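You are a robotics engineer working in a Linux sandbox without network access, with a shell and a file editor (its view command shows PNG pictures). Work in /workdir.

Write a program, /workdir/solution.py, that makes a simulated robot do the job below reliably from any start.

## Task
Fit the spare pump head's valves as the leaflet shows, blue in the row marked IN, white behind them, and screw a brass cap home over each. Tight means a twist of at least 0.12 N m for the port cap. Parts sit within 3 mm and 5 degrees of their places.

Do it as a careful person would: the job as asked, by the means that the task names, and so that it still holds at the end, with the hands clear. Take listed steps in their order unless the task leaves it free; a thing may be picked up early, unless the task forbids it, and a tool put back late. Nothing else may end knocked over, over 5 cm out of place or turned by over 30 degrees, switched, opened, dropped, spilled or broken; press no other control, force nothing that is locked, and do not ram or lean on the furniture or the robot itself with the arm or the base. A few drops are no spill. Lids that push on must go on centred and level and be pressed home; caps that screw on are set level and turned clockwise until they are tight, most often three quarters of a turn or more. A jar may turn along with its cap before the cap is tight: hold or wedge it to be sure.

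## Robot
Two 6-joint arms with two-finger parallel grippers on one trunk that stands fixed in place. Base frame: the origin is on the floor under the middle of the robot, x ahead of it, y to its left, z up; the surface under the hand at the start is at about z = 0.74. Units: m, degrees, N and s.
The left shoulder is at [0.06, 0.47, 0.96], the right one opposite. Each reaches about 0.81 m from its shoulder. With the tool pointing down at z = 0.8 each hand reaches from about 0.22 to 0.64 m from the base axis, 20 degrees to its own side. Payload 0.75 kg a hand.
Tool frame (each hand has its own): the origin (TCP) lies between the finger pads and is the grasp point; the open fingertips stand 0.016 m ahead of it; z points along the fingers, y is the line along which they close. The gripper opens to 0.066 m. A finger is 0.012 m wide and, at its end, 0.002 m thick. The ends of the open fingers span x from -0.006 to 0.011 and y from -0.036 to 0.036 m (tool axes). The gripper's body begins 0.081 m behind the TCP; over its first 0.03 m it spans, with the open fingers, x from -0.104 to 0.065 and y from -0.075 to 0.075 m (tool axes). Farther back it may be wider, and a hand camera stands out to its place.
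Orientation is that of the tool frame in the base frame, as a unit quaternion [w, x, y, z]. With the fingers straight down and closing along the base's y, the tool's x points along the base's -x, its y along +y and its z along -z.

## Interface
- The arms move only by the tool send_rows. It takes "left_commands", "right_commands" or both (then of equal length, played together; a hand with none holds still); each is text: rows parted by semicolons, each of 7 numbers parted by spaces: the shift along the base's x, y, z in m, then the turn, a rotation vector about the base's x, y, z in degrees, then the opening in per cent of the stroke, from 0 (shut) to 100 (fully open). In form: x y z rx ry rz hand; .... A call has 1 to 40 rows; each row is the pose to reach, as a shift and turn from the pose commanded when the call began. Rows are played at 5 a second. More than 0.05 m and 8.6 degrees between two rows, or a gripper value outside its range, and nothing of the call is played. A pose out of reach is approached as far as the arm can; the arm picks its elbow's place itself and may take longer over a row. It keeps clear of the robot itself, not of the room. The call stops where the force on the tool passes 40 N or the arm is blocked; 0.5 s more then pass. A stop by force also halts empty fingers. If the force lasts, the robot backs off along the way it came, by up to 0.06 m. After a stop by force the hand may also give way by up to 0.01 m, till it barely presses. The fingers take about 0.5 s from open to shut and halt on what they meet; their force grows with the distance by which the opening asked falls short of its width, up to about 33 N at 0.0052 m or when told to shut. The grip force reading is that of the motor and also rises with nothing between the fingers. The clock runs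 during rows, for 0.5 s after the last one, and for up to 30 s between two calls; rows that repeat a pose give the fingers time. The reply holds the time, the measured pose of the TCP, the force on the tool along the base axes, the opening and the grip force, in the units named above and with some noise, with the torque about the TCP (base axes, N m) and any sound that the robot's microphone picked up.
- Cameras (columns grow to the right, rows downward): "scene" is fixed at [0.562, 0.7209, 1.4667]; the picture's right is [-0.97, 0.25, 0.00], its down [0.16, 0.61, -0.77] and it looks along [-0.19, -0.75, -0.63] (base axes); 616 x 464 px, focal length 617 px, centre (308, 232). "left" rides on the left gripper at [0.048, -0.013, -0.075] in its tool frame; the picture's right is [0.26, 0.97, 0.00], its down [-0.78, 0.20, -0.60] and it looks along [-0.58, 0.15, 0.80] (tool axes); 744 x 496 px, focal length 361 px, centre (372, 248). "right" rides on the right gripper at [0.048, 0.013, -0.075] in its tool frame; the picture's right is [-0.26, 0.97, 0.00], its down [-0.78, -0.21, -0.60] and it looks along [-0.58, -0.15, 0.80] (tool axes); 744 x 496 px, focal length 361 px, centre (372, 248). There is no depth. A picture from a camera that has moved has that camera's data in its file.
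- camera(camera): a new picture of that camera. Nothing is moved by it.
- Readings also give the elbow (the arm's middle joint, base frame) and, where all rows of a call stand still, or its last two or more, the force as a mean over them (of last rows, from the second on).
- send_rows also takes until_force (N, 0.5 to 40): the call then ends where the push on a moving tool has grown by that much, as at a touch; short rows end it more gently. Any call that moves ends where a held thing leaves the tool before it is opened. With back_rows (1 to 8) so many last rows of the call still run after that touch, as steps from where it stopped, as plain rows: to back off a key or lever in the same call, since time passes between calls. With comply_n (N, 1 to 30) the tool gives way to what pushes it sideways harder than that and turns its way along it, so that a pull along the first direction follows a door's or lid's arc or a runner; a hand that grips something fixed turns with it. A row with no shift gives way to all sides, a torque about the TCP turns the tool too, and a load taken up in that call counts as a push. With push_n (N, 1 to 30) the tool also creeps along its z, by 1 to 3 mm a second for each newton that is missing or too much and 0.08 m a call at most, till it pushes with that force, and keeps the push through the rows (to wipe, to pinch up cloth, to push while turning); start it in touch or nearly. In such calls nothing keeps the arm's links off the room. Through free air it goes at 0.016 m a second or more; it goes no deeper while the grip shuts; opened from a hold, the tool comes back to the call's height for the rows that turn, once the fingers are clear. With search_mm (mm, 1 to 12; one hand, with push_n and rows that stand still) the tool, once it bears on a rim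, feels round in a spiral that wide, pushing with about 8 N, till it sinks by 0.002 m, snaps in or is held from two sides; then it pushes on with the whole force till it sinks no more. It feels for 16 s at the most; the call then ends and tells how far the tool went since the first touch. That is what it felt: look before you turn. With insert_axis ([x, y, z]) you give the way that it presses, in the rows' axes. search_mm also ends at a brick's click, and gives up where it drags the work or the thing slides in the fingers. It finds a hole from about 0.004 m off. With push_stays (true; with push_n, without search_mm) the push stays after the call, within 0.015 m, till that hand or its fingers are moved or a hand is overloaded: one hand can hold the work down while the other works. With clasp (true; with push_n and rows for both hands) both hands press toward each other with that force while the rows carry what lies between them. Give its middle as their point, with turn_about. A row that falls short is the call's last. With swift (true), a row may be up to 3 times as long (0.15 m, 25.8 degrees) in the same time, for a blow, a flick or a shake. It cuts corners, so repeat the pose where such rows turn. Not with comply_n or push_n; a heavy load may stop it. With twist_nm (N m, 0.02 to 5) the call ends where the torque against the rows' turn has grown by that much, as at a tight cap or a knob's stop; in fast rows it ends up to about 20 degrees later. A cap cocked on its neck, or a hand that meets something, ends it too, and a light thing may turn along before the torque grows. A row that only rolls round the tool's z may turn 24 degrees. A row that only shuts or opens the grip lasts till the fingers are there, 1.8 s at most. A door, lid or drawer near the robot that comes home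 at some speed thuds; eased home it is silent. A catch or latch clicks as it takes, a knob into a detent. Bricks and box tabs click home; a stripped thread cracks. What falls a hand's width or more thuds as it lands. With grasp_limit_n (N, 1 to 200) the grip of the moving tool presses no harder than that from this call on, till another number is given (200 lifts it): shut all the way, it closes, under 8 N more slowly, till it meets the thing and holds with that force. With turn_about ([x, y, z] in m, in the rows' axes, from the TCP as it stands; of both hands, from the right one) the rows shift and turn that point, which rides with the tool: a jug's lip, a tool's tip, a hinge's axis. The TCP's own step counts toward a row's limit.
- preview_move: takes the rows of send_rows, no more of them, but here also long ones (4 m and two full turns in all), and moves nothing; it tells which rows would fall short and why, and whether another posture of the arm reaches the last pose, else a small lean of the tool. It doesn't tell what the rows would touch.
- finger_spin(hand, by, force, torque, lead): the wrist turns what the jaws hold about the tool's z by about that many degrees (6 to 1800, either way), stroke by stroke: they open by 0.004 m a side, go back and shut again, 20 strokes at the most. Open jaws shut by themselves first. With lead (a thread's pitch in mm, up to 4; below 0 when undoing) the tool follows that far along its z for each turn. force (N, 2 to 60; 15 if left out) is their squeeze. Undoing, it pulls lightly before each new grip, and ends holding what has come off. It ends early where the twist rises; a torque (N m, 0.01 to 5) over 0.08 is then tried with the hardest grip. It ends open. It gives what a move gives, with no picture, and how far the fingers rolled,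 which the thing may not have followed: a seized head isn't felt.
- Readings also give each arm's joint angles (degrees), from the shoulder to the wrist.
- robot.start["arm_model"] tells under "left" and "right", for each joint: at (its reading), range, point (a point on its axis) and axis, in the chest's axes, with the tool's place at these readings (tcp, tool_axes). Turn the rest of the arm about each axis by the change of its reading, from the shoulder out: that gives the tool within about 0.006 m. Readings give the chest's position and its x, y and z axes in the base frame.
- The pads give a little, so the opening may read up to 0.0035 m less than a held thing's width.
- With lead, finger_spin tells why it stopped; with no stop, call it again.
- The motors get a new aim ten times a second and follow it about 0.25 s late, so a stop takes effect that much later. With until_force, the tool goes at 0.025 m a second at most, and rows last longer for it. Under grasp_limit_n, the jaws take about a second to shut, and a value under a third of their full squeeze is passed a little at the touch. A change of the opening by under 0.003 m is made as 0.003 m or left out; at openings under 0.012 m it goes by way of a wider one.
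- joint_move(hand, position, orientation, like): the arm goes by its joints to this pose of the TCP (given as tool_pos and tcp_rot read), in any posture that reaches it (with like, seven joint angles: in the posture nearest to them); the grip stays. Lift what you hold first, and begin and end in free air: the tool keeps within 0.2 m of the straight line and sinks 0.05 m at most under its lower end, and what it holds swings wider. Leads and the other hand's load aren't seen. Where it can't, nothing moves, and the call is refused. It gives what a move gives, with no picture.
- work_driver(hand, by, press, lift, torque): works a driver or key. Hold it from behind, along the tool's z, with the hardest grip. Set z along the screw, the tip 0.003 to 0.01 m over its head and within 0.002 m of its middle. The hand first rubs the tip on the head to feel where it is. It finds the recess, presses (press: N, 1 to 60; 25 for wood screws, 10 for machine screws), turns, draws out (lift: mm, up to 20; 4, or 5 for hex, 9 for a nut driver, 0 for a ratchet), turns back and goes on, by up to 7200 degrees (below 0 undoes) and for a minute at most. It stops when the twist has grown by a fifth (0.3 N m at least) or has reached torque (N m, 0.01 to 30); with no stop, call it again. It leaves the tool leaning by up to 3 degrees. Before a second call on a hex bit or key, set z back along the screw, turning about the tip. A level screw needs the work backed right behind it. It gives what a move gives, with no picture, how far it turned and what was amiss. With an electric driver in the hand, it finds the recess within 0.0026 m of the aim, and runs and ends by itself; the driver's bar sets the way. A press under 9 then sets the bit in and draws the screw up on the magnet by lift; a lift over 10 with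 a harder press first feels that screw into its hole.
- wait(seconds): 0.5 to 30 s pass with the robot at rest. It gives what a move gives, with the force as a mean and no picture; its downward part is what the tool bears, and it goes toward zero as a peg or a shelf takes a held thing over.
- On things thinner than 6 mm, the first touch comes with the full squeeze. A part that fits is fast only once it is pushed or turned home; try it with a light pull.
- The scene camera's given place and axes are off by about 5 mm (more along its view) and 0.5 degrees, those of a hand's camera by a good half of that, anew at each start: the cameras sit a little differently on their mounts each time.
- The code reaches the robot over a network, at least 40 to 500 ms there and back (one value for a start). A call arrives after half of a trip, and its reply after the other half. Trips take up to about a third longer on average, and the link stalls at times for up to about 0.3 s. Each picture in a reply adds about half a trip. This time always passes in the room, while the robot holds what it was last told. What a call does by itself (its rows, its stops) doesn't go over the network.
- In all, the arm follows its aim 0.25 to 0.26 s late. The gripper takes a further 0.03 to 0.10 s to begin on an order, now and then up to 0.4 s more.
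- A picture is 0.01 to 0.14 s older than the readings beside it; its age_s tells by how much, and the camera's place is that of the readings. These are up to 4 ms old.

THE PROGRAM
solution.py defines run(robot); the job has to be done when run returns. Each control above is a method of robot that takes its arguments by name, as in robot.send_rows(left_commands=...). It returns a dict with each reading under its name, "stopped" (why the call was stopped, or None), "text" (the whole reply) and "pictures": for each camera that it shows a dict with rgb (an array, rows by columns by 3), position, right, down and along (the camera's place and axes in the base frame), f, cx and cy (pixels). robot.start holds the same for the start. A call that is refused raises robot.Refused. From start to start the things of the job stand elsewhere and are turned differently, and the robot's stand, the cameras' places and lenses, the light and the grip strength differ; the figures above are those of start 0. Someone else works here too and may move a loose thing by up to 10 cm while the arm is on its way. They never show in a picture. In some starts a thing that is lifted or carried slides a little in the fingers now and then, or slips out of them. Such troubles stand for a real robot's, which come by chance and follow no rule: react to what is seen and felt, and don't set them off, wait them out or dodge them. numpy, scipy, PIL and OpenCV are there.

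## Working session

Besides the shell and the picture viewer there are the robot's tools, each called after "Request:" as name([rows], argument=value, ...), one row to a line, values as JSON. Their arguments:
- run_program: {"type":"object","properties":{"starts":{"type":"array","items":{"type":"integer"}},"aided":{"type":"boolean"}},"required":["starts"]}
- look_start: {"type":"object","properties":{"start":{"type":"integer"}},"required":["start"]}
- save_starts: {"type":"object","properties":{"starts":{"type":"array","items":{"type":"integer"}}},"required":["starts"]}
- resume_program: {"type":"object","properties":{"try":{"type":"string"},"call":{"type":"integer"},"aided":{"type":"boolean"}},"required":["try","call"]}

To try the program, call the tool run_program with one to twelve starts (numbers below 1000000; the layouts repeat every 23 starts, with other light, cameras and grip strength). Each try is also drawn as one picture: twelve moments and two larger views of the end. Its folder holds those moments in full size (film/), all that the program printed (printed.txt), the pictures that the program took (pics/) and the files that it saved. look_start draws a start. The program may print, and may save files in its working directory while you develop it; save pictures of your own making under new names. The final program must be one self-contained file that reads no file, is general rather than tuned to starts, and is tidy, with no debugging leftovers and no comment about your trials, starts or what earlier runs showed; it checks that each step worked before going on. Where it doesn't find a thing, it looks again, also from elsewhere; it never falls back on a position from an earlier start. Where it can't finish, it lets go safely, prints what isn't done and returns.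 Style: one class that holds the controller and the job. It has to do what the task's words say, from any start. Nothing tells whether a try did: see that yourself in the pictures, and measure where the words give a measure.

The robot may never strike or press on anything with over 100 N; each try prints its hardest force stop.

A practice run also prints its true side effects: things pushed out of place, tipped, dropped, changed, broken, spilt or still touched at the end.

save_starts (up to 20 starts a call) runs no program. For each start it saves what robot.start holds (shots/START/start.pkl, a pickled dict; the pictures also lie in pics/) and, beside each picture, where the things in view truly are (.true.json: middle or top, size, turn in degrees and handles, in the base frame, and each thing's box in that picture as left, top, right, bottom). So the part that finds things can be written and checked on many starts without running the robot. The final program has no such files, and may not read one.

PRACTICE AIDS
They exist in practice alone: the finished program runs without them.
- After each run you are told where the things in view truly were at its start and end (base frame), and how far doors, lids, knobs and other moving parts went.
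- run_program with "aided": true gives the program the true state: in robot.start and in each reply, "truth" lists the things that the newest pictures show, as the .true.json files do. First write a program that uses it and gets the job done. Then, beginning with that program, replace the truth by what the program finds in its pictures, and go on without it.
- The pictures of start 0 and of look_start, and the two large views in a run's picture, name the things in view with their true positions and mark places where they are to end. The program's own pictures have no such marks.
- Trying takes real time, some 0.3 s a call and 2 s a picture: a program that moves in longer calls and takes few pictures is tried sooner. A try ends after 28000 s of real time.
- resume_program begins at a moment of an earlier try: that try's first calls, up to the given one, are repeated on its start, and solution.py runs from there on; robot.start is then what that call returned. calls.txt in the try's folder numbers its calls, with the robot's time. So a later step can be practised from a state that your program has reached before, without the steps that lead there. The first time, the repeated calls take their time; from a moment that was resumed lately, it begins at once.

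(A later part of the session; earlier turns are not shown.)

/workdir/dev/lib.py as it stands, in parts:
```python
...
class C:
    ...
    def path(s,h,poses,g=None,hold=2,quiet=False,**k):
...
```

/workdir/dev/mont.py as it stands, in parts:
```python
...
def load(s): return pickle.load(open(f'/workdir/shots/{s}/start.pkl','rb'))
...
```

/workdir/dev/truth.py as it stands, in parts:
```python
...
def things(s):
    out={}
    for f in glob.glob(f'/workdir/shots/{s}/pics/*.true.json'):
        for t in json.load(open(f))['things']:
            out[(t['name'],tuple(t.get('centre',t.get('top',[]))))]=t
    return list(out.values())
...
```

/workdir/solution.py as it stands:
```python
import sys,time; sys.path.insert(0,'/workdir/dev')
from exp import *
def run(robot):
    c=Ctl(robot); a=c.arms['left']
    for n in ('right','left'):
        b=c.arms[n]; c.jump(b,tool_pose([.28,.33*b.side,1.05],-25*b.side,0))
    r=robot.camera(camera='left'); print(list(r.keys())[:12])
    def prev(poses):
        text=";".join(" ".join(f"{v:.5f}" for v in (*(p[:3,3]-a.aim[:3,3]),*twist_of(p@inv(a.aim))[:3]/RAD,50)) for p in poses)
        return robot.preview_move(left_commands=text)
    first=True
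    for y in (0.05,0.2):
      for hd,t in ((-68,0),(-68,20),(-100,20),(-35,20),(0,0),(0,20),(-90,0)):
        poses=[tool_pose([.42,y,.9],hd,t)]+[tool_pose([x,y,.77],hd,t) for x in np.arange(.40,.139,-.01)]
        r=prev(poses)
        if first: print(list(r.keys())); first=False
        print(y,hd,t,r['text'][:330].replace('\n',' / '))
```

```bash
cd /workdir; cat dev/dbg.py dev/m.py dev/z.py dev/mont.py dev/truth.py; ls runs/013_start2 runs/014_start2 | head -100; cat runs/014_start2/solution.py 2>/dev/null | head -80
```

```text
import pickle, numpy as np, cv2
from vis import *
np.set_printoptions(suppress=True,linewidth=220,formatter={'float':lambda x:'%.2f'%x})
def six(x): return np.r_[np.degrees(x[:3]),x[3:]*1000]
def overlay(view,items,name,crop=None,sc=1):
    im=cv2.resize(np.clip(view.rgb,0,255).astype('u1'),None,fx=sc,fy=sc,interpolation=cv2.INTER_CUBIC)
    cs,_=cv2.findContours(cv2.resize(view.hidden,None,fx=sc,fy=sc),cv2.RETR_LIST,cv2.CHAIN_APPROX_SIMPLE); cv2.drawContours(im,cs,-1,(120,0,120),1)
    for (outline,pose),col in zip(items,[(0,255,0),(255,0,0),(0,255,255),(255,0,255)]*5):
        for u,v in in_picture(view,outline(inv(pose)[:3,3]),pose)[2]*sc+(sc-1)/2: cv2.circle(im,(int(round(u)),int(round(v))),1,col,-1)
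    if crop: im=im[crop[1]*sc:crop[3]*sc,crop[0]*sc:crop[2]*sc]
    if name: cv2.imwrite(name,im[...,::-1])
    return im[...,::-1]
def loadv(f):
    rgb,pose,fl,centre,hidden,tool,mount,width=pickle.load(open(f,'rb'))
    v=make_view(dict(rgb=rgb,right=pose[:3,0],down=pose[:3,1],along=pose[:3,2],position=pose[:3,3],f=fl,cx=centre[0]+.5,cy=centre[1]+.5)); v.hidden=hidden; v.tool=tool; v.mount=mount; v.cam=tool@mount; v.width=width
    return v
import sys,cv2,numpy as np,glob
# montage: out cols scale files...
out,cols,sc=sys.argv[1],int(sys.argv[2]),float(sys.argv[3])
ims=[]
for f in sys.argv[4:]:
    im=cv2.imread(f); im=cv2.resize(im,(int(744*sc),int(496*sc)),interpolation=cv2.INTER_AREA if sc<1 else cv2.INTER_CUBIC)
    cv2.putText(im,f.split('/')[-1][:-4],(5,20),0,0.6,(0,0,255),2); ims.append(im)
while len(ims)%cols: ims.append(ims[0]*0)
cv2.imwrite(out,np.vstack([np.hstack(ims[i:i+cols]) for i in range(0,len(ims),cols)]))
import sys,cv2,numpy as np
# zoom: cols scale x y w h files...
cols,sc,x,y,w,h=int(sys.argv[1]),float(sys.argv[2]),*map(int,sys.argv[3:7])
ims=[]
for f in sys.argv[7:]:
    im=cv2.resize(cv2.imread(f)[y:y+h,x:x+w],None,fx=sc,fy=sc,interpolation=cv2.INTER_CUBIC)
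    cv2.putText(im,f.split('/')[-1][:-4],(5,20),0,0.6,(0,0,255),2); ims.append(im)
while len(ims)%cols: ims.append(ims[0]*0)
cv2.imwrite('/workdir/view/a.png',np.vstack([np.hstack(ims[i:i+cols]) for i in range(0,len(ims),cols)]))
import pickle, numpy as np, cv2, sys
def load(s): return pickle.load(open(f'/workdir/shots/{s}/start.pkl','rb'))
if __name__=='__main__':
  for k in range(0,24,6):
    ims=[]
    for s in range(k,k+6):
        im=load(s)['pictures']['scene']['rgb'].copy()
        cv2.putText(im,str(s),(5,25),0,0.9,(255,0,0),2)
        ims.append(im)
    m=np.vstack([np.hstack(ims[:3]),np.hstack(ims[3:])])
    cv2.imwrite(f'/workdir/view/scene{k}.png',m[...,::-1])
  for s in range(40):
    d=load(s); p=d['pictures']['scene']
    print(s,p['position'],p['along'],p['f'],d['left_tool_pos'],d['right_tool_pos'],d['pictures']['left']['f'],d['pictures']['right']['f'], d['chest position'])
import json,glob
def things(s):
    out={}
    for f in glob.glob(f'/workdir/shots/{s}/pics/*.true.json'):
        for t in json.load(open(f))['things']:
            out[(t['name'],tuple(t.get('centre',t.get('top',[]))))]=t
    return list(out.values())
if __name__=='__main__':
  names={}
  for s in range(40):
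    T=things(s)
    for t in T: names.setdefault(t['name'],[]).append((s,t))
    if s<26:
      print(s,end=' ')
      for n in ['inlet valve','outlet valve','port cap']:
        print(n[:3],' '.join('%d,%d'%(t['centre'][0]*1000,t['centre'][1]*1000) for t in T if t['name']==n),end=' | ')
      print()
  for n,v in names.items():
    print(n,len(v),v[0])
  for n in names:
    if 'leaf' in n or 'pump' in n or 'nozzle' in n:
        print(n)
        for s,t in names[n]: print(s,t['centre'],t.get('size'),t.get('yaw'),t.get('tilt'),t.get('foot_top_z'))
runs/013_start2:
calls.txt
ck_end.pkl
ck_over.pkl
film
film.png
o01_high.pkl
o01_high.png
o02_shut.pkl
o02_shut.png
o03_high.pkl
o03_high.png
o04_at.pkl
o04_at.png
o05_shut.pkl
o05_shut.png
o06_over.pkl
o06_over.png
o07_down.pkl
o07_down.png
o08_back.pkl
o08_back.png
o09_back.pkl
o09_back.png
o10_back.pkl
o10_back.png
o11_back.pkl
o11_back.png
o12_back.pkl
o12_back.png
o13_back.pkl
o13_back.png
o14_back.pkl
o14_back.png
o15_back.pkl
o15_back.png
o16_back.pkl
o16_back.png
o17_back.pkl
o17_back.png
o18_back.pkl
o18_back.png
o19_back.pkl
o19_back.png
o20_back.pkl
o20_back.png
o21_back.pkl
o21_back.png
o22_back.pkl
o22_back.png
o23_back.pkl
o23_back.png
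o24_end.pkl
o24_end.png
pics
printed.txt
solution.py

runs/014_start2:
calls.txt
ck_s0.pkl
ck_s1.pkl
ck_s2.pkl
ck_s3.pkl
ck_s4.pkl
ck_s5.pkl
film
film.png
o24_back.pkl
o24_back.png
o25_back.pkl
o25_back.png
o26_back.pkl
o26_back.png
o27_back.pkl
o27_back.png
o28_back.pkl
o28_back.png
o29_back.pkl
o29_back.png
o30_tight.pkl
o30_tight.png
o31_open.pkl
o31_open.png
pics
printed.txt
solution.py
import sys,time; sys.path.insert(0,'/workdir/dev')
from exp import *
def run(robot):
    c,(held,goal,hd2)=restore(Exp,robot,'013_start2/ck_end.pkl'); a=c.arms['left']; P=PORTS[1]; tilt=25
    for s in range(6):
        z=(c.true_pose(a)@held)[2,3]; g=frame((0,0,(hd2+30)*RAD),[*P[:2],z-.001]); done=False
        for t in range(10,61,10):
            stop=c.follow(a,[about(P,-u)@g@inv(held) for u in (t-5,t)],learn=False)
            x=six(twist_of(c.true_pose(a)@held)); lag=x[2]-(hd2+30-t); r=c.reply
            print(s,t,'lag %.2f z %.1f w %.1f'%(lag,x[5],a.width*1000),r['left_ft_torque'][2],r.get('left_mean torque'),r['left_finger_force'],stop,[l for l in r['text'].split('\n') if not l.startswith(('left','right','chest','t:'))])
            if lag>5 or stop: done=True; break
        T=c.true_pose(a)@held; z=T[2,3]; g=frame((0,0,(hd2+30)*RAD),[*P[:2],z])
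        if done: break
        c.grip(a,.036)
        c.follow(a,[about(P,-t)@tool_pose(g[:3,3]+15*up,hd2+30,tilt,TIP) for t in np.arange(60,-.1,-7.5)])
        T=c.fit_part(a,c.look(a),cap_outline,g,[.03,.03,.1,.002,.002,.002],10,tag='back')
        c.grip(a,0); held=inv(c.true_pose(a))@frame((0,0,(hd2+30)*RAD),T[:3,3])
        checkpoint(c,'s%d'%s,(held,goal,hd2))
    print(c.reply['text'])
    c.fit_part(a,c.look(a),cap_outline,T,[.03,.03,.2,.002,.002,.002],10,tag='tight')
    c.grip(a,.036); c.state(a,'open')
    c.fit_part(a,c.look(a),cap_outline,T,[.03,.03,.2,.002,.002,.002],10,tag='open')
```

View /workdir/start0/pics/000_scene.png

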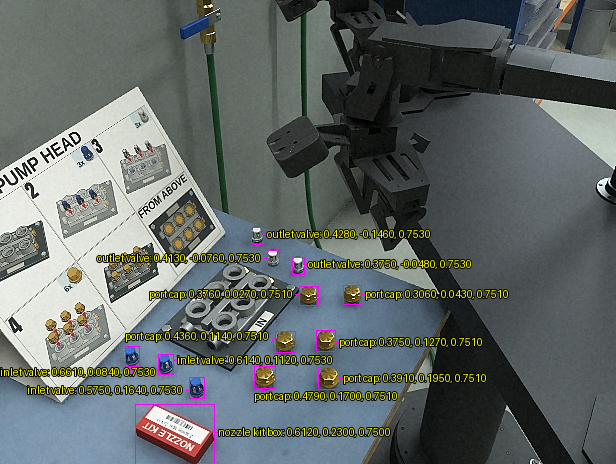

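```bash
cd /workdir; cat runs/013_start2/solution.py; echo ------; cat runs/012_start0/solution.py; echo -----; head -c 5000 runs/013_start2/printed.txt; python3 dev/m.py view/a.png 3 0.6 runs/013_start2/o0[1-9]*.png
```

```text
import sys,time; sys.path.insert(0,'/workdir/dev')
from exp import *
def run(robot):
    print(time.ctime())
    c=Exp(Counting(robot)); c.begin(); a=c.arms['left']
    p=nearest(c,a,c.truths('inlet valve')); hd=c.heading(a,p); tilt=27
    c.move(a,tool_pose(p+75*up,hd,tilt,TIP),opening=.04)
    T=c.fit_part(a,c.look(a),valve_outline,frame(shift=p),[.01,.01,.001,.01,.01,.002],30,tag='high')
    c.settle(a,tool_pose(T[:3,3]+19*up,hd,tilt,TIP),.0012)
    c.grip(a,0); c.state(a,'shut')
    T=c.fit_part(a,c.look(a),valve_outline,flat(T),[.01,.01,.001,.003,.003,.002],10,tag='shut')
    held=inv(c.true_pose(a))@T
    c.move(a,raised(c.true_pose(a),.06))
    P=PORTS[1]; hd2=c.heading(a,P); goal=frame((0,0,(yaw_of(T)+hd2-hd)*RAD),P-[0,.0007,0])
    c.settle(a,raised(goal,.005)@inv(held),.0012,.003)
    for i in range(4):
        c.move(a,raised(goal,-.019)@inv(held),pace=.005,learn=False); z=(c.true_pose(a)@held)[2,3]; print('z',z)
        if z<.026: break
        c.settle(a,raised(goal,-.006)@inv(held),.001,.002,3)
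    c.grip(a,.024); c.move(a,tool_pose(P+45*up,hd2,20,TIP),opening=.04); c.see(a)
    p=nearest(c,a,c.truths('port cap')); hd=c.heading(a,p); tilt=25
    c.move(a,tool_pose(p+75*up,hd,tilt,TIP),opening=.04)
    T=c.fit_part(a,c.look(a),cap_outline,frame(shift=p),[.01,.01,.2,.01,.01,.002],30,(0,15,30,45),tag='high')
    hd+=(yaw_of(T)-hd+30)%60-30; T=frame((0,0,hd*RAD),T[:3,3])
    c.settle(a,tool_pose(T[:3,3]+15*up,hd,tilt,TIP),.0012)
    T=c.fit_part(a,c.look(a),cap_outline,flat(T),[.01,.01,.05,.003,.003,.002],10,tag='at')
    c.grip(a,0); c.state(a,'shut')
    T=c.fit_part(a,c.look(a),cap_outline,flat(T),[.01,.01,.05,.003,.003,.002],10,tag='shut')
    held=inv(c.true_pose(a))@T
    c.move(a,raised(c.true_pose(a),.065))
    goal=frame((0,0,(hd2+30)*RAD),P)
    c.settle(a,raised(goal,.011)@inv(held),.001,.003)
    v=c.see(a); T=c.fit_part(a,v,cap_outline,c.true_pose(a)@held,[.01,.05,.01,.002,.002,.002],10,tag='over'); held=inv(c.true_pose(a))@T
    c.settle(a,raised(goal,.009)@inv(held))
    checkpoint(c,'over',(held,goal,hd2))
    cap=lambda:six(twist_of(c.true_pose(a)@held))
    for d in (3,-1,-5):
        c.move(a,raised(goal,d*MM)@inv(held),pace=.003,learn=False); c.state(a,'down %d'%d); print('   cap',cap())
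    c.fit_part(a,c.look(a),cap_outline,c.true_pose(a)@held,[.03,.05,.03,.002,.002,.002],10,tag='down')
    for s in range(16):
        z=(c.true_pose(a)@held)[2,3]; g=frame((0,0,(hd2+30)*RAD),[*P[:2],z-(.004 if s<2 else .001)])
        stop=c.follow(a,[about(P,-t)@g@inv(held) for t in np.arange(0,60.1,7.5)],learn=False,twist_nm=.25); c.state(a,'stroke %d'%s); print('   cap',cap())
        if stop: break
        T=c.true_pose(a)@held; z=T[2,3]; g=frame((0,0,(hd2+30)*RAD),[*P[:2],z])
        c.grip(a,.036)
        c.follow(a,[about(P,-t)@tool_pose(g[:3,3]+15*up,hd2+30,tilt,TIP) for t in np.arange(60,-.1,-7.5)]); c.state(a,'back')
        T=c.fit_part(a,c.look(a),cap_outline,g,[.03,.03,.1,.002,.002,.002],10,tag='back')
        c.grip(a,0); held=inv(c.true_pose(a))@frame((0,0,(hd2+30)*RAD),T[:3,3]); c.state(a,'shut')
    checkpoint(c,'end',(held,goal,hd2))
    c.save(c.look(a),[],'end')
    print(time.ctime())
------
import sys; sys.path.insert(0,'/workdir/dev')
from exp import *
def run(robot):
    c=Exp(robot); c.begin(); a=c.arms['left']; up=np.array([0,0,1.])*MM
    rng=np.random.default_rng(0)
    V=c.truths('inlet valve')
    p=V[0]; hd=c.heading(a,p); tilt=27
    c.move(a,tool_pose(p+75*up,hd,tilt,TIP),opening=.04)
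    T=c.fit_part(a,c.look(a),valve_outline,frame(shift=p),[.01,.01,.001,.01,.01,.002],30,tag='high')
    c.settle(a,tool_pose(T[:3,3]+19*up,hd,tilt,TIP))
    c.grip(a,0); c.state(a,'shut')
    T=c.fit_part(a,c.look(a),valve_outline,flat(T),[.01,.01,.001,.003,.003,.002],10,tag='shut')
    held=inv(c.true_pose(a))@T
    c.move(a,raised(c.true_pose(a),.06)); c.state(a,'lift')
    P=PORTS[1]; hd2=c.heading(a,P); goal=frame((0,0,(yaw_of(T)+hd2-hd)*RAD),P)
    c.settle(a,raised(goal,.008)@inv(held),.002,.003)
    v=c.see(a); T=c.fit_part(a,v,valve_outline,c.true_pose(a)@held,[.005,.005,.001,.002,.002,.002],10,tag='over'); held=inv(c.true_pose(a))@T
    c.settle(a,raised(goal,.003)@inv(held))
    val=lambda:(c.true_pose(a)@held)[:3,3]*1000-[0,-25,0]
    for i in range(26):
        g=frame(shift=np.r_[rng.uniform(-1.3,1.3,2)*MM*(i<25),0])@goal
        c.settle(a,raised(g,-.008)@inv(held),.001,.002,3); p0=val()
        c.move(a,raised(g,-.018)@inv(held),pace=.003,learn=False); print('peck',p0,val(),c.reply['left_contact_force'])
    c.grip(a,.024); c.state(a,'open'); c.save(c.look(a),[],'let')
    c.move(a,tool_pose(P+45*up,hd2,20,TIP),opening=.04)
    v=c.see(a); c.fit_part(a,v,valve_outline,raised(goal,-.02),[.02,.02,.001,.001,.001,.004],10,tag='after')
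-----
Fri Dec 25 09:06:04 2026
  sight  0.66 526 [-1.47 -1.68 -0.21 -3.43 -3.05 0.11]
  sight  0.64 458 [0.07 -0.14 0.13 -0.08 -0.70 -0.71]
  sight  0.59 342 [0.15 -0.02 0.07 0.35 0.15 0.08]
  part high 0.73 152 [0.15 0.09 0.00 -164.84 -56.58 -0.97]
  settle 2 [-0.02 0.24 0.60]
shut t 25 tip [-164.47 -56.76 17.83] w 13.6 23.2 [4.8, -2.2, -1.3] [-0.02, 0.07, -0.03] None []
  part shut 0.71 102 [0.32 0.16 0.00 -164.38 -57.42 -0.15]
  settle 2 [0.50 0.03 0.17]
z 0.023788330588020372
  sight  0.65 386 [-0.02 -0.02 0.03 -0.34 -0.14 -0.39]
  part high 0.72 137 [-0.05 0.07 27.39 28.57 -120.40 -1.13]
  settle 3 [-0.14 0.14 0.88]
  part at 0.74 149 [0.20 -0.11 87.40 28.22 -119.87 -0.29]
shut t 53 tip [29.50 -120.86 14.60] w 21.2 23.4 [0.4, -0.4, 0.0] [-0.04, -0.08, 0.0] None []
  part shut 0.75 99 [0.10 -0.05 87.07 29.42 -120.72 0.12]
  settle 4 [-0.01 -0.92 0.18]
  sight  0.59 346 [-0.06 0.02 -0.09 -0.05 -0.33 -0.18]
  part over 0.67 100 [0.02 -0.21 119.75 0.16 -25.61 50.83]
  settle 1 [0.14 -0.60 0.93]
CHECKPOINT over call 37
down 3 t 68 tip [0.46 -25.85 53.97] w 21.2 22.6 [-0.2, 1.1, -1.2] [-0.05, -0.09, -0.02] None []
   cap [-0.36 0.28 119.69 0.21 -25.69 39.19]
down -1 t 70 tip [0.67 -25.53 52.62] w 20.9 22.6 [-2.3, 2.4, -4.1] [0.01, -0.14, -0.04] None []
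   cap [-0.14 -0.16 119.51 0.42 -25.26 37.84]
down -5 t 72 tip [0.54 -25.09 52.60] w 20.9 22.8 [0.7, -2.8, -1.1] [0.2, 0.07, 0.0] None []
   cap [-0.10 0.10 119.65 0.26 -24.87 37.81]
  part down 0.75 94 [0.61 -0.22 119.75 0.15 -24.43 37.89]
stroke 0 t 77 tip [-0.57 -25.77 52.29] w 20.9 22.6 [-6.9, 4.7, -0.4] [-0.16, -0.25, 0.09] None []
   cap [0.29 0.02 59.48 -0.53 -25.34 37.51]
back t 82 tip [-0.28 -24.87 52.24] w 36.0 0.1 [5.7, -6.4, 0.2] [0.23, 0.11, 0.07] None []
  part back 0.70 148 [0.63 -0.33 120.13 -0.24 -24.76 37.54]
shut t 84 tip [-0.11 -24.96 51.96] w 21.2 23.2 [8.1, -10.0, 1.9] [0.23, 0.18, 0.09] None []
stroke 1 t 88 tip [-0.28 -25.21 51.57] w 21.2 23.3 [-3.2, 2.6, 1.2] [-0.15, -0.18, 0.0] None []
   cap [0.16 0.12 59.25 -0.22 -24.98 37.14]
back t 94 tip [-0.72 -25.16 51.82] w 36.0 0.1 [8.5, -8.4, -0.6] [0.18, 0.12, 0.03] None []
  part back 0.73 147 [0.68 -0.12 120.10 0.04 -24.85 37.16]
shut t 96 tip [0.21 -24.95 51.77] w 21.2 22.9 [5.4, -4.7, 0.8] [0.19, 0.19, 0.04] None []
stroke 2 t 101 tip [-0.29 -25.37 51.86] w 21.2 23.2 [-1.7, 0.4, 1.5] [-0.18, -0.14, 0.08] None []
   cap [0.17 0.20 59.43 -0.35 -25.16 37.26]
back t 105 tip [0.74 -25.14 53.31] w 36.0 0.0 [5.9, -7.8, -1.2] [0.2, 0.07, 0.06] None []
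  part back 0.71 148 [0.90 -0.23 119.12 -0.12 -24.44 37.11]
shut t 107 tip [0.66 -25.58 52.98] w 20.9 23.3 [-0.9, -0.4, 0.6] [-0.25, -0.15, -0.07] None []
stroke 3 t 111 tip [-0.82 -25.69 52.80] w 20.9 23.2 [-1.7, 0.5, -1.6] [-0.2, -0.26, 0.1] None []
   cap [0.27 0.16 59.39 -0.30 -24.40 36.93]
back t 115 tip [0.32 -24.68 51.05] w 36.0 0.2 [1.1, -0.9, -1.2] [0.18, 0.06, 0.03] None []
  part back 0.72 149 [0.84 -0.53 118.85 0.01 -24.40 36.24]
shut t 117 tip [0.11 -24.48 51.26] w 21.2 23.2 [1.3, -2.4, 1.0] [0.21, 0.09, 0.05] None []
stroke 4 t 121 tip [0.05 -24.77 51.20] w 21.2 22.7 [2.8, -2.4, -0.2] [0.04, 0.15, -0.09] None []
   cap [-0.05 0.26 59.41 0.02 -24.68 36.18]
back t 125 tip [-0.80 -25.34 51.62] w 36.0 0.1 [4.6, -4.5, -0.6] [0.22, 0.13, 0.08] None []
  part back 0.67 147 [1.16 -0.33 118.85 -0.27 -24.84 36.21]
shut t 127 tip [0.06 -24.81 51.65] w 20.9 23.3 [5.4, -4.8, -0.6] [0.18, 0.13, 0.04] None []
stroke 5 t 132 tip [-0.07 -25.01 51.66] w 20.9 23.1 [2.8, -2.5, 0.5] [-0.02, 0.01, 0.0] None []
   cap [0.14 0.13 59.45 -0.32 -24.72 36.22]
back t 137 tip [0.83 -25.45 50.54] w 36.0 0.1 [7.6, -7.4, -0.4] [0.2, 0.13, 0.08] None []
  part back 0.69 149 [1.01 -0.54 118.70 -0.09 -24.51 36.25]
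shut t 139 tip [0.62 -25.67 50.34] w 21.2 23.3 [7.5, -8.8, 2.2] [0.2, 0.2, 0.1] None []
stroke 6 t 143 tip [-0.74 -25.75 50.24] w 21.2 22.5 [-6.0, 2.5, -3.0] [-0.21, -0.26, 0.13] None []
   cap [0.20 -0.01 59.46 -0.11 -24.52 36.15]
back t 149 tip [-0.46 -25.19 50.58] w 36.0 0.0 [5.4, -4.9, -1.0] [0.2, 0.14, 0.08] None []
  part back 0.68 148 [0.71 -0.41 118.93 0.07 -24.89 35.59]
shut t 151 tip [0.20 -25.43 50.86] w 21.2 23.0 [-3.7, 3.8, -0.3] [-0.24, -0.2, -0.13] None []
stroke 7 t 154 tip [-0.30 -25.46 50.55] w 20.9 23.0 [-3.5, 2.8, 0.5] [-0.04, 0.13, -0.14] None []
   cap [-0.07 0.24 59.20 0.06 -25.13 35.28]
back t 160 tip [0.49 -24.82 50.16] w 36.0 0.0 [2.7, -3.8, -0.5] [0.2, 0.11, 0.1] None []
  part back 0.64 149 [0.21 -0.21 118.32 0.03 -24.90 35.41]
shut t 161 tip [-0.02 -24.89 50.17] w 21.2 22.7 [1.8, -3.4, -0.6] [-0.02, 0.2, 0.01] None []
stroke 8 t 166 tip [-0.27 -24.91 50.31] w 21.2 22.8 [7.9, -7.4, 2.5] [0.12, 0.17, -0.1] None []
   cap [0.13 0.16 59.56 -0.30 -24.95 35.55]
back t 171 tip [0.70 -24.34 49.68] w 36.0 0.1 [6.7, -8.9, -1.0] [0.16, 0.17, 0.09] None []
  part back 0.68 149 [0.66 -0.49 118.55 0.18 -24.75 35.39]
shut t 173 tip [0.06 -24.67 49.63] w 21.2 22.8 [-1.3, 1.6, 0.3] [-0.11, -0.24, -0.03] None []
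stroke 9 t 176 tip [0.12 -25.03 49.36] w 2
```

View /workdir/view/a.png

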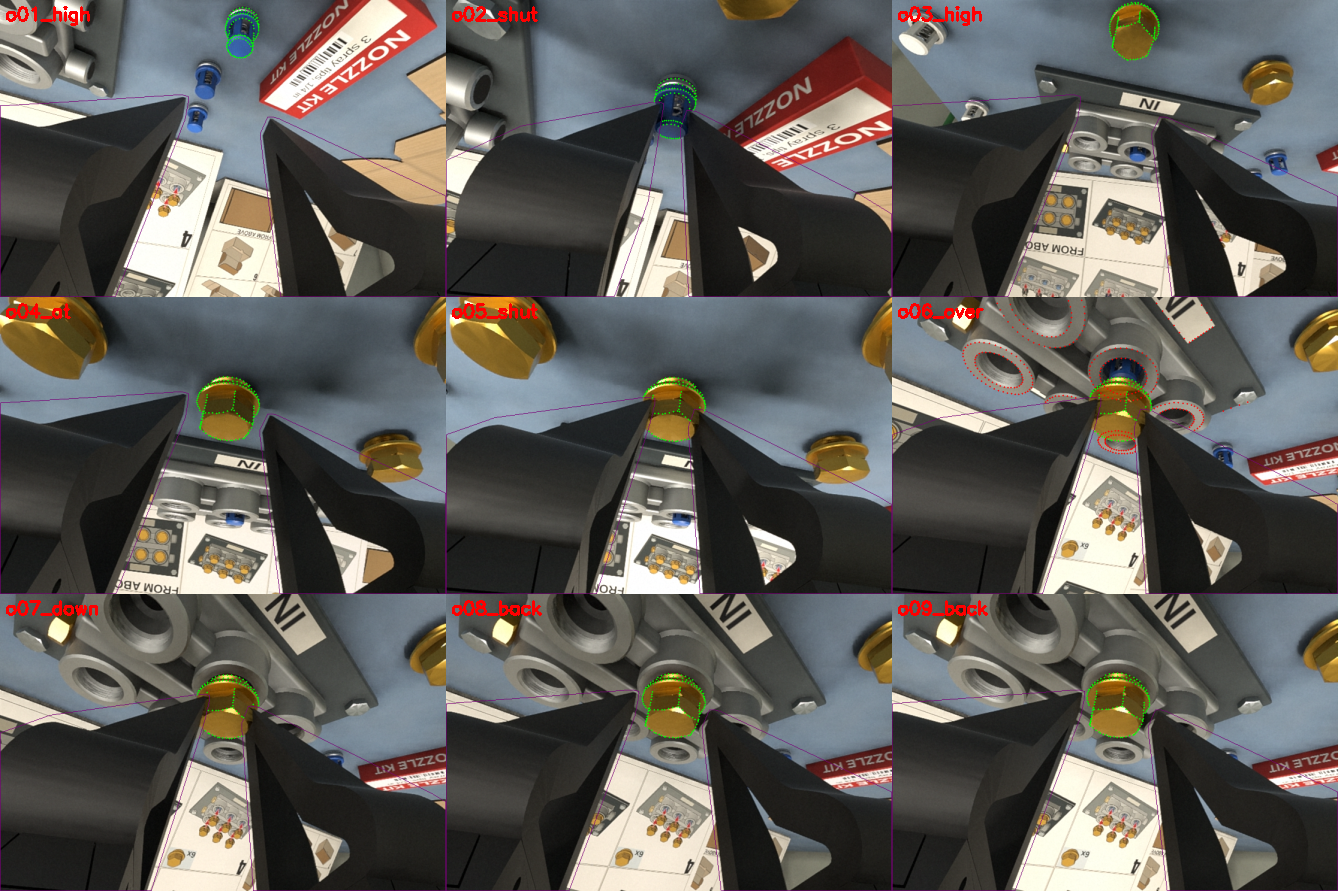

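```bash
cd /workdir; python3 - <<'E'
import sys; sys.path.insert(0,'dev')
from mont import load
import cv2,numpy as np
for k in (0,12):
    ims=[]
    for s in range(k,k+12):
        im=load(s)['pictures']['scene']['rgb'].copy()
        cv2.putText(im,str(s),(5,25),0,0.9,(255,0,0),2); ims.append(cv2.resize(im,None,fx=.72,fy=.72,interpolation=cv2.INTER_AREA))
    cv2.imwrite(f'view/s{k}.png',np.vstack([np.hstack(ims[i:i+4]) for i in (0,4,8)])[...,::-1])
E
python3 - <<'E'
import sys; sys.path.insert(0,'/workdir/dev')
from truth import things
from collections import Counter
print(Counter(t['name'] for s in range(23) for t in things(s)))
E
```

```text
Counter({'port cap': 137, 'inlet valve': 69, 'outlet valve': 69, 'nozzle kit box': 21, 'brown mailer right inner wall': 21, 'leaflet': 16, 'brown mailer right wall top': 15, 'brown mailer right front ear': 6, 'tap lever': 5, 'brown mailer right outer wall': 2})
```

View /workdir/view/s0.png

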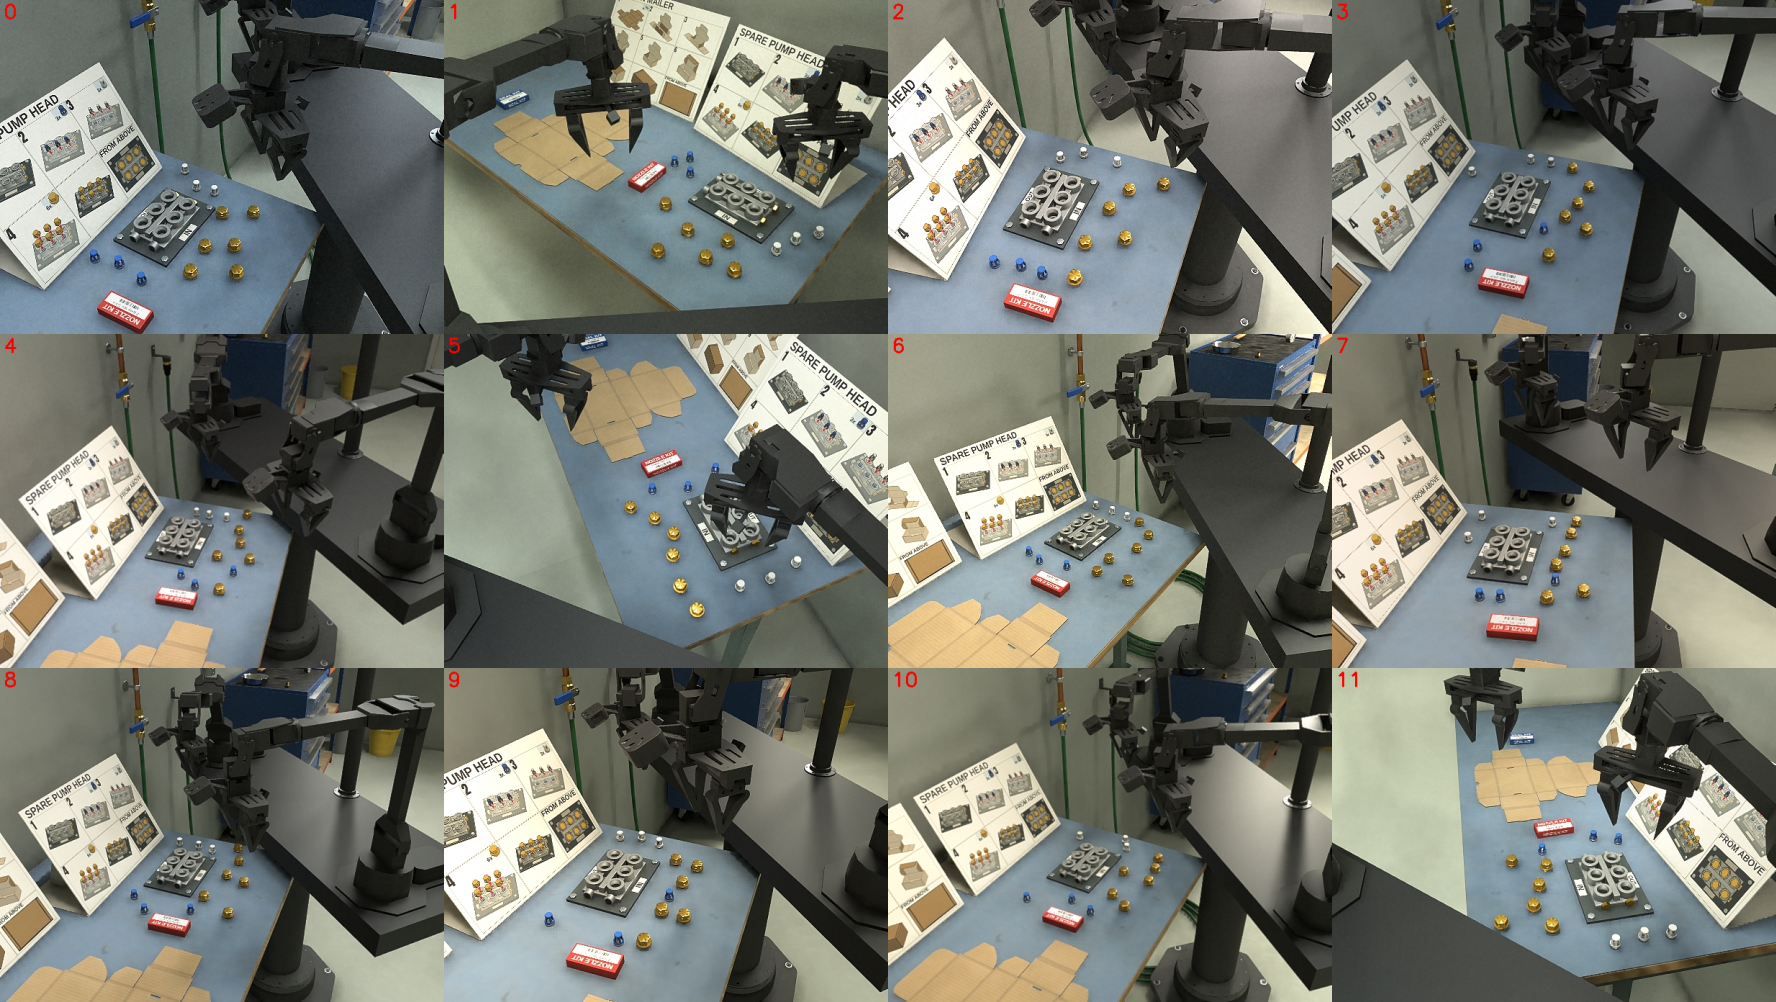

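View /workdir/view/s12.png

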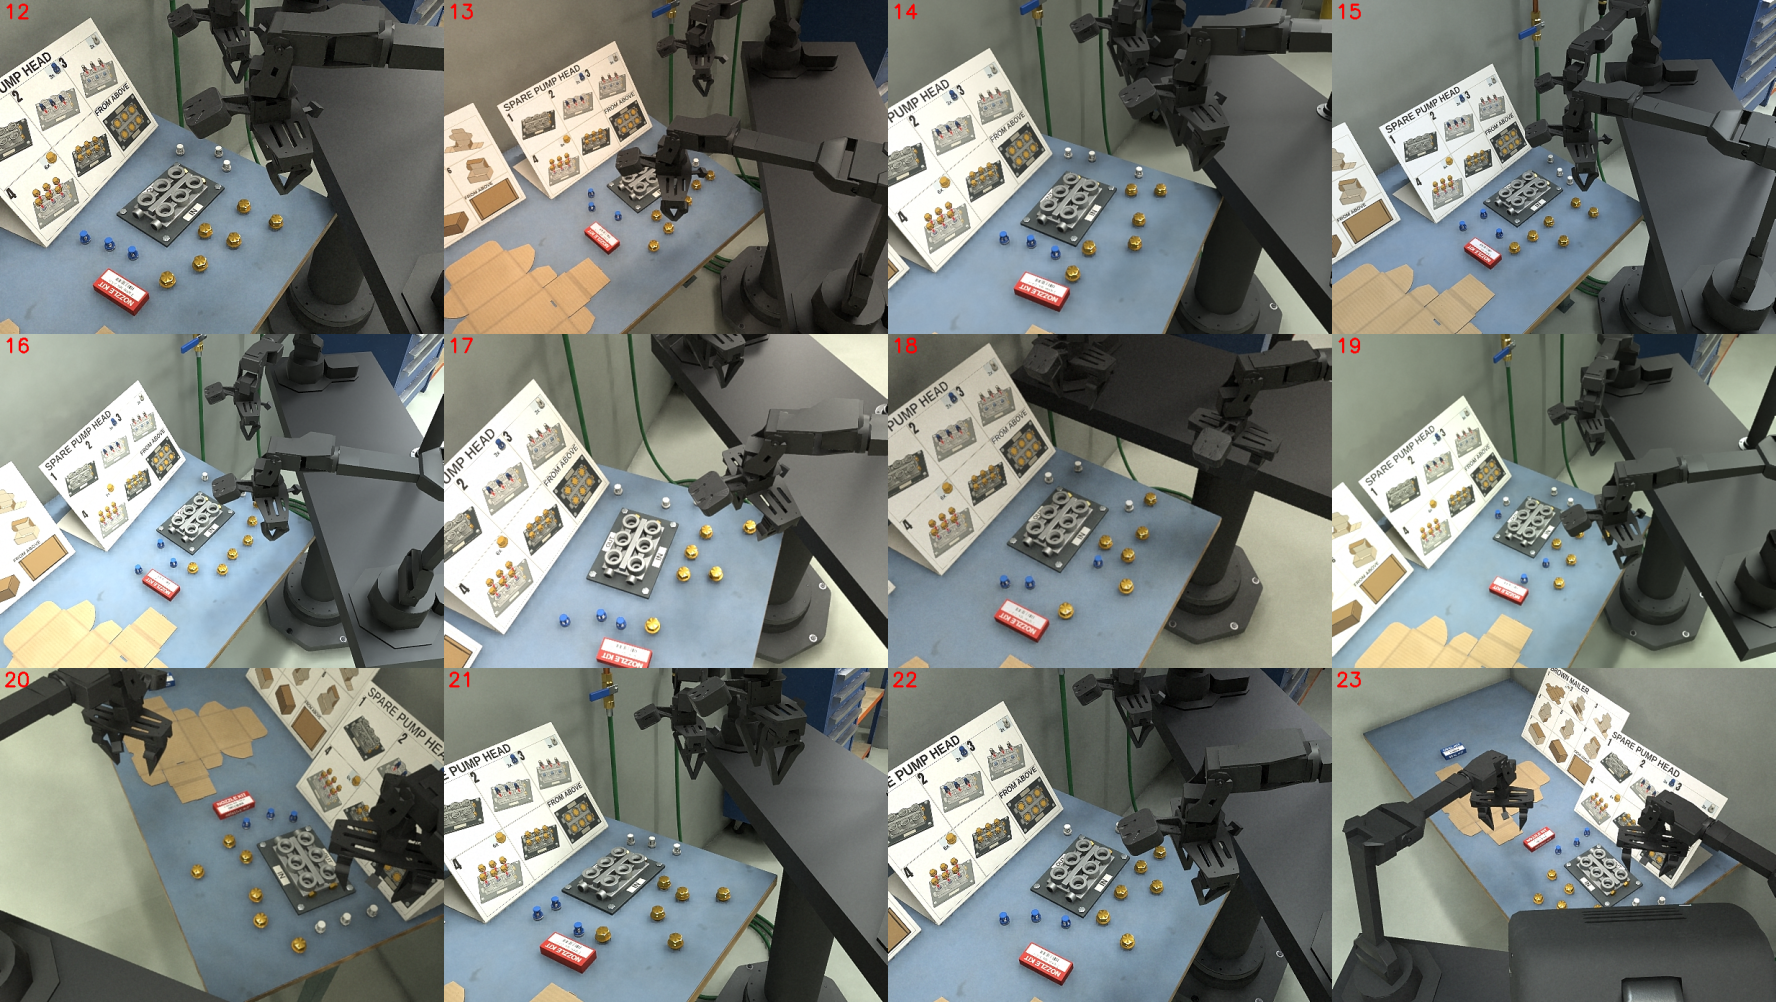

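```bash
cd /workdir; python3 - <<'E'
import sys; sys.path.insert(0,'dev')
from mont import load
from truth import things
import numpy as np, pickle, cv2
np.set_printoptions(suppress=True,precision=4,linewidth=200)
d=load(0); m=d['arm_model']['left']
for k in m: print(k,np.array(m[k]))
H=pickle.load(open('dev/heads.pkl','rb')); print(type(H),H[0])
print([t for t in things(0) if t['name'] in('leaflet','nozzle kit box','port cap')][-3:])
for s in range(23):
    T=things(s); b=[t for t in T if t['name']=='nozzle kit box']
    if not b: continue
    b=b[0]; y=np.radians(b['yaw']); R=np.array([[np.cos(y),np.sin(y)],[-np.sin(y),np.cos(y)]])
    ds=[(round(1000*np.linalg.norm(np.maximum(np.abs(R@(np.array(t['centre'][:2])-b['centre'][:2]))-np.array(b['size'][:2])/2,0))),t['name'][:3]) for t in T if 'valve' in t['name'] or 'cap' in t['name']]
    print(s,min(ds),end='; ')
ims=[cv2.resize(load(s)['pictures']['scene']['rgb'][y:y+200,x:x+260],None,fx=2.4,fy=2.4,interpolation=cv2.INTER_CUBIC) for s,x,y in ((12,230,70),(17,300,100),(22,290,120))]
cv2.imwrite('view/a.png',(255*(np.hstack(ims)[...,::-1]/255)**.6).astype('u1'))
E
```

```text
at [40.09  5.43  0.   85.79  0.1  89.42 40.03]
range [[-175.  175.]
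 [-104.   70.]
 [   0.    0.]
 [   2.  178.]
 [-175.  175.]
 [-105.  126.]
 [-175.  175.]]
point [[ 0.06    0.47   -0.048 ]
 [ 0.06    0.47    0.    ]
 [ 0.06    0.47    0.    ]
 [ 0.1271  0.4135  0.293 ]
 [ 0.2801  0.2848  0.2888]
 [ 0.3565  0.2204  0.2866]
 [ 0.3555  0.221   0.1819]]
axis [[ 0.      0.     -1.    ]
 [ 0.644   0.7651  0.    ]
 [ 0.      0.      0.    ]
 [ 0.644   0.7651  0.    ]
 [-0.7649  0.6438  0.0213]
 [ 0.6439  0.7651 -0.0017]
 [ 0.0096 -0.0059  0.9999]]
slides [False False False False False False False]
tcp [0.3547 0.2216 0.0869]
tool_axes [[-1.      0.0001  0.0088]
 [ 0.0002  1.      0.0059]
 [-0.0088  0.0059 -0.9999]]
<class 'dict'> [[-0.704   0.7102  0.      0.5101]
 [-0.7102 -0.704   0.      0.0251]
 [ 0.      0.      1.      0.74  ]
 [ 0.      0.      0.      1.    ]]
[{'name': 'port cap', 'centre': [0.376, 0.027, 0.751], 'size': [0.03, 0.03, 0.022], 'yaw': -169.0, 'tilt': 0, 'foot_top_z': [0.74, 0.762], 'box': [138, 0, 179, 30]}, {'name': 'port cap', 'centre': [0.306, 0.043, 0.751], 'size': [0.03, 0.03, 0.022], 'yaw': -155.0, 'tilt': 0, 'foot_top_z': [0.74, 0.762]}, {'name': 'nozzle kit box', 'centre': [0.612, 0.23, 0.75], 'size': [0.095, 0.042, 0.02], 'yaw': -42.0, 'tilt': 0, 'foot_top_z': [0.74, 0.76], 'box': [281, 241, 359, 299]}]
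0 (53, 'inl'); 1 (38, 'inl'); 2 (39, 'inl'); 3 (38, 'inl'); 5 (41, 'inl'); 6 (53, 'inl'); 7 (56, 'inl'); 8 (37, 'inl'); 9 (38, 'inl'); 10 (36, 'inl'); 11 (54, 'inl'); 12 (44, 'por'); 13 (57, 'inl'); 14 (37, 'por'); 15 (42, 'por'); 16 (32, 'inl'); 17 (37, 'inl'); 18 (38, 'por'); 19 (29, 'inl'); 20 (44, 'inl'); 22 (65, 'inl'); 
```

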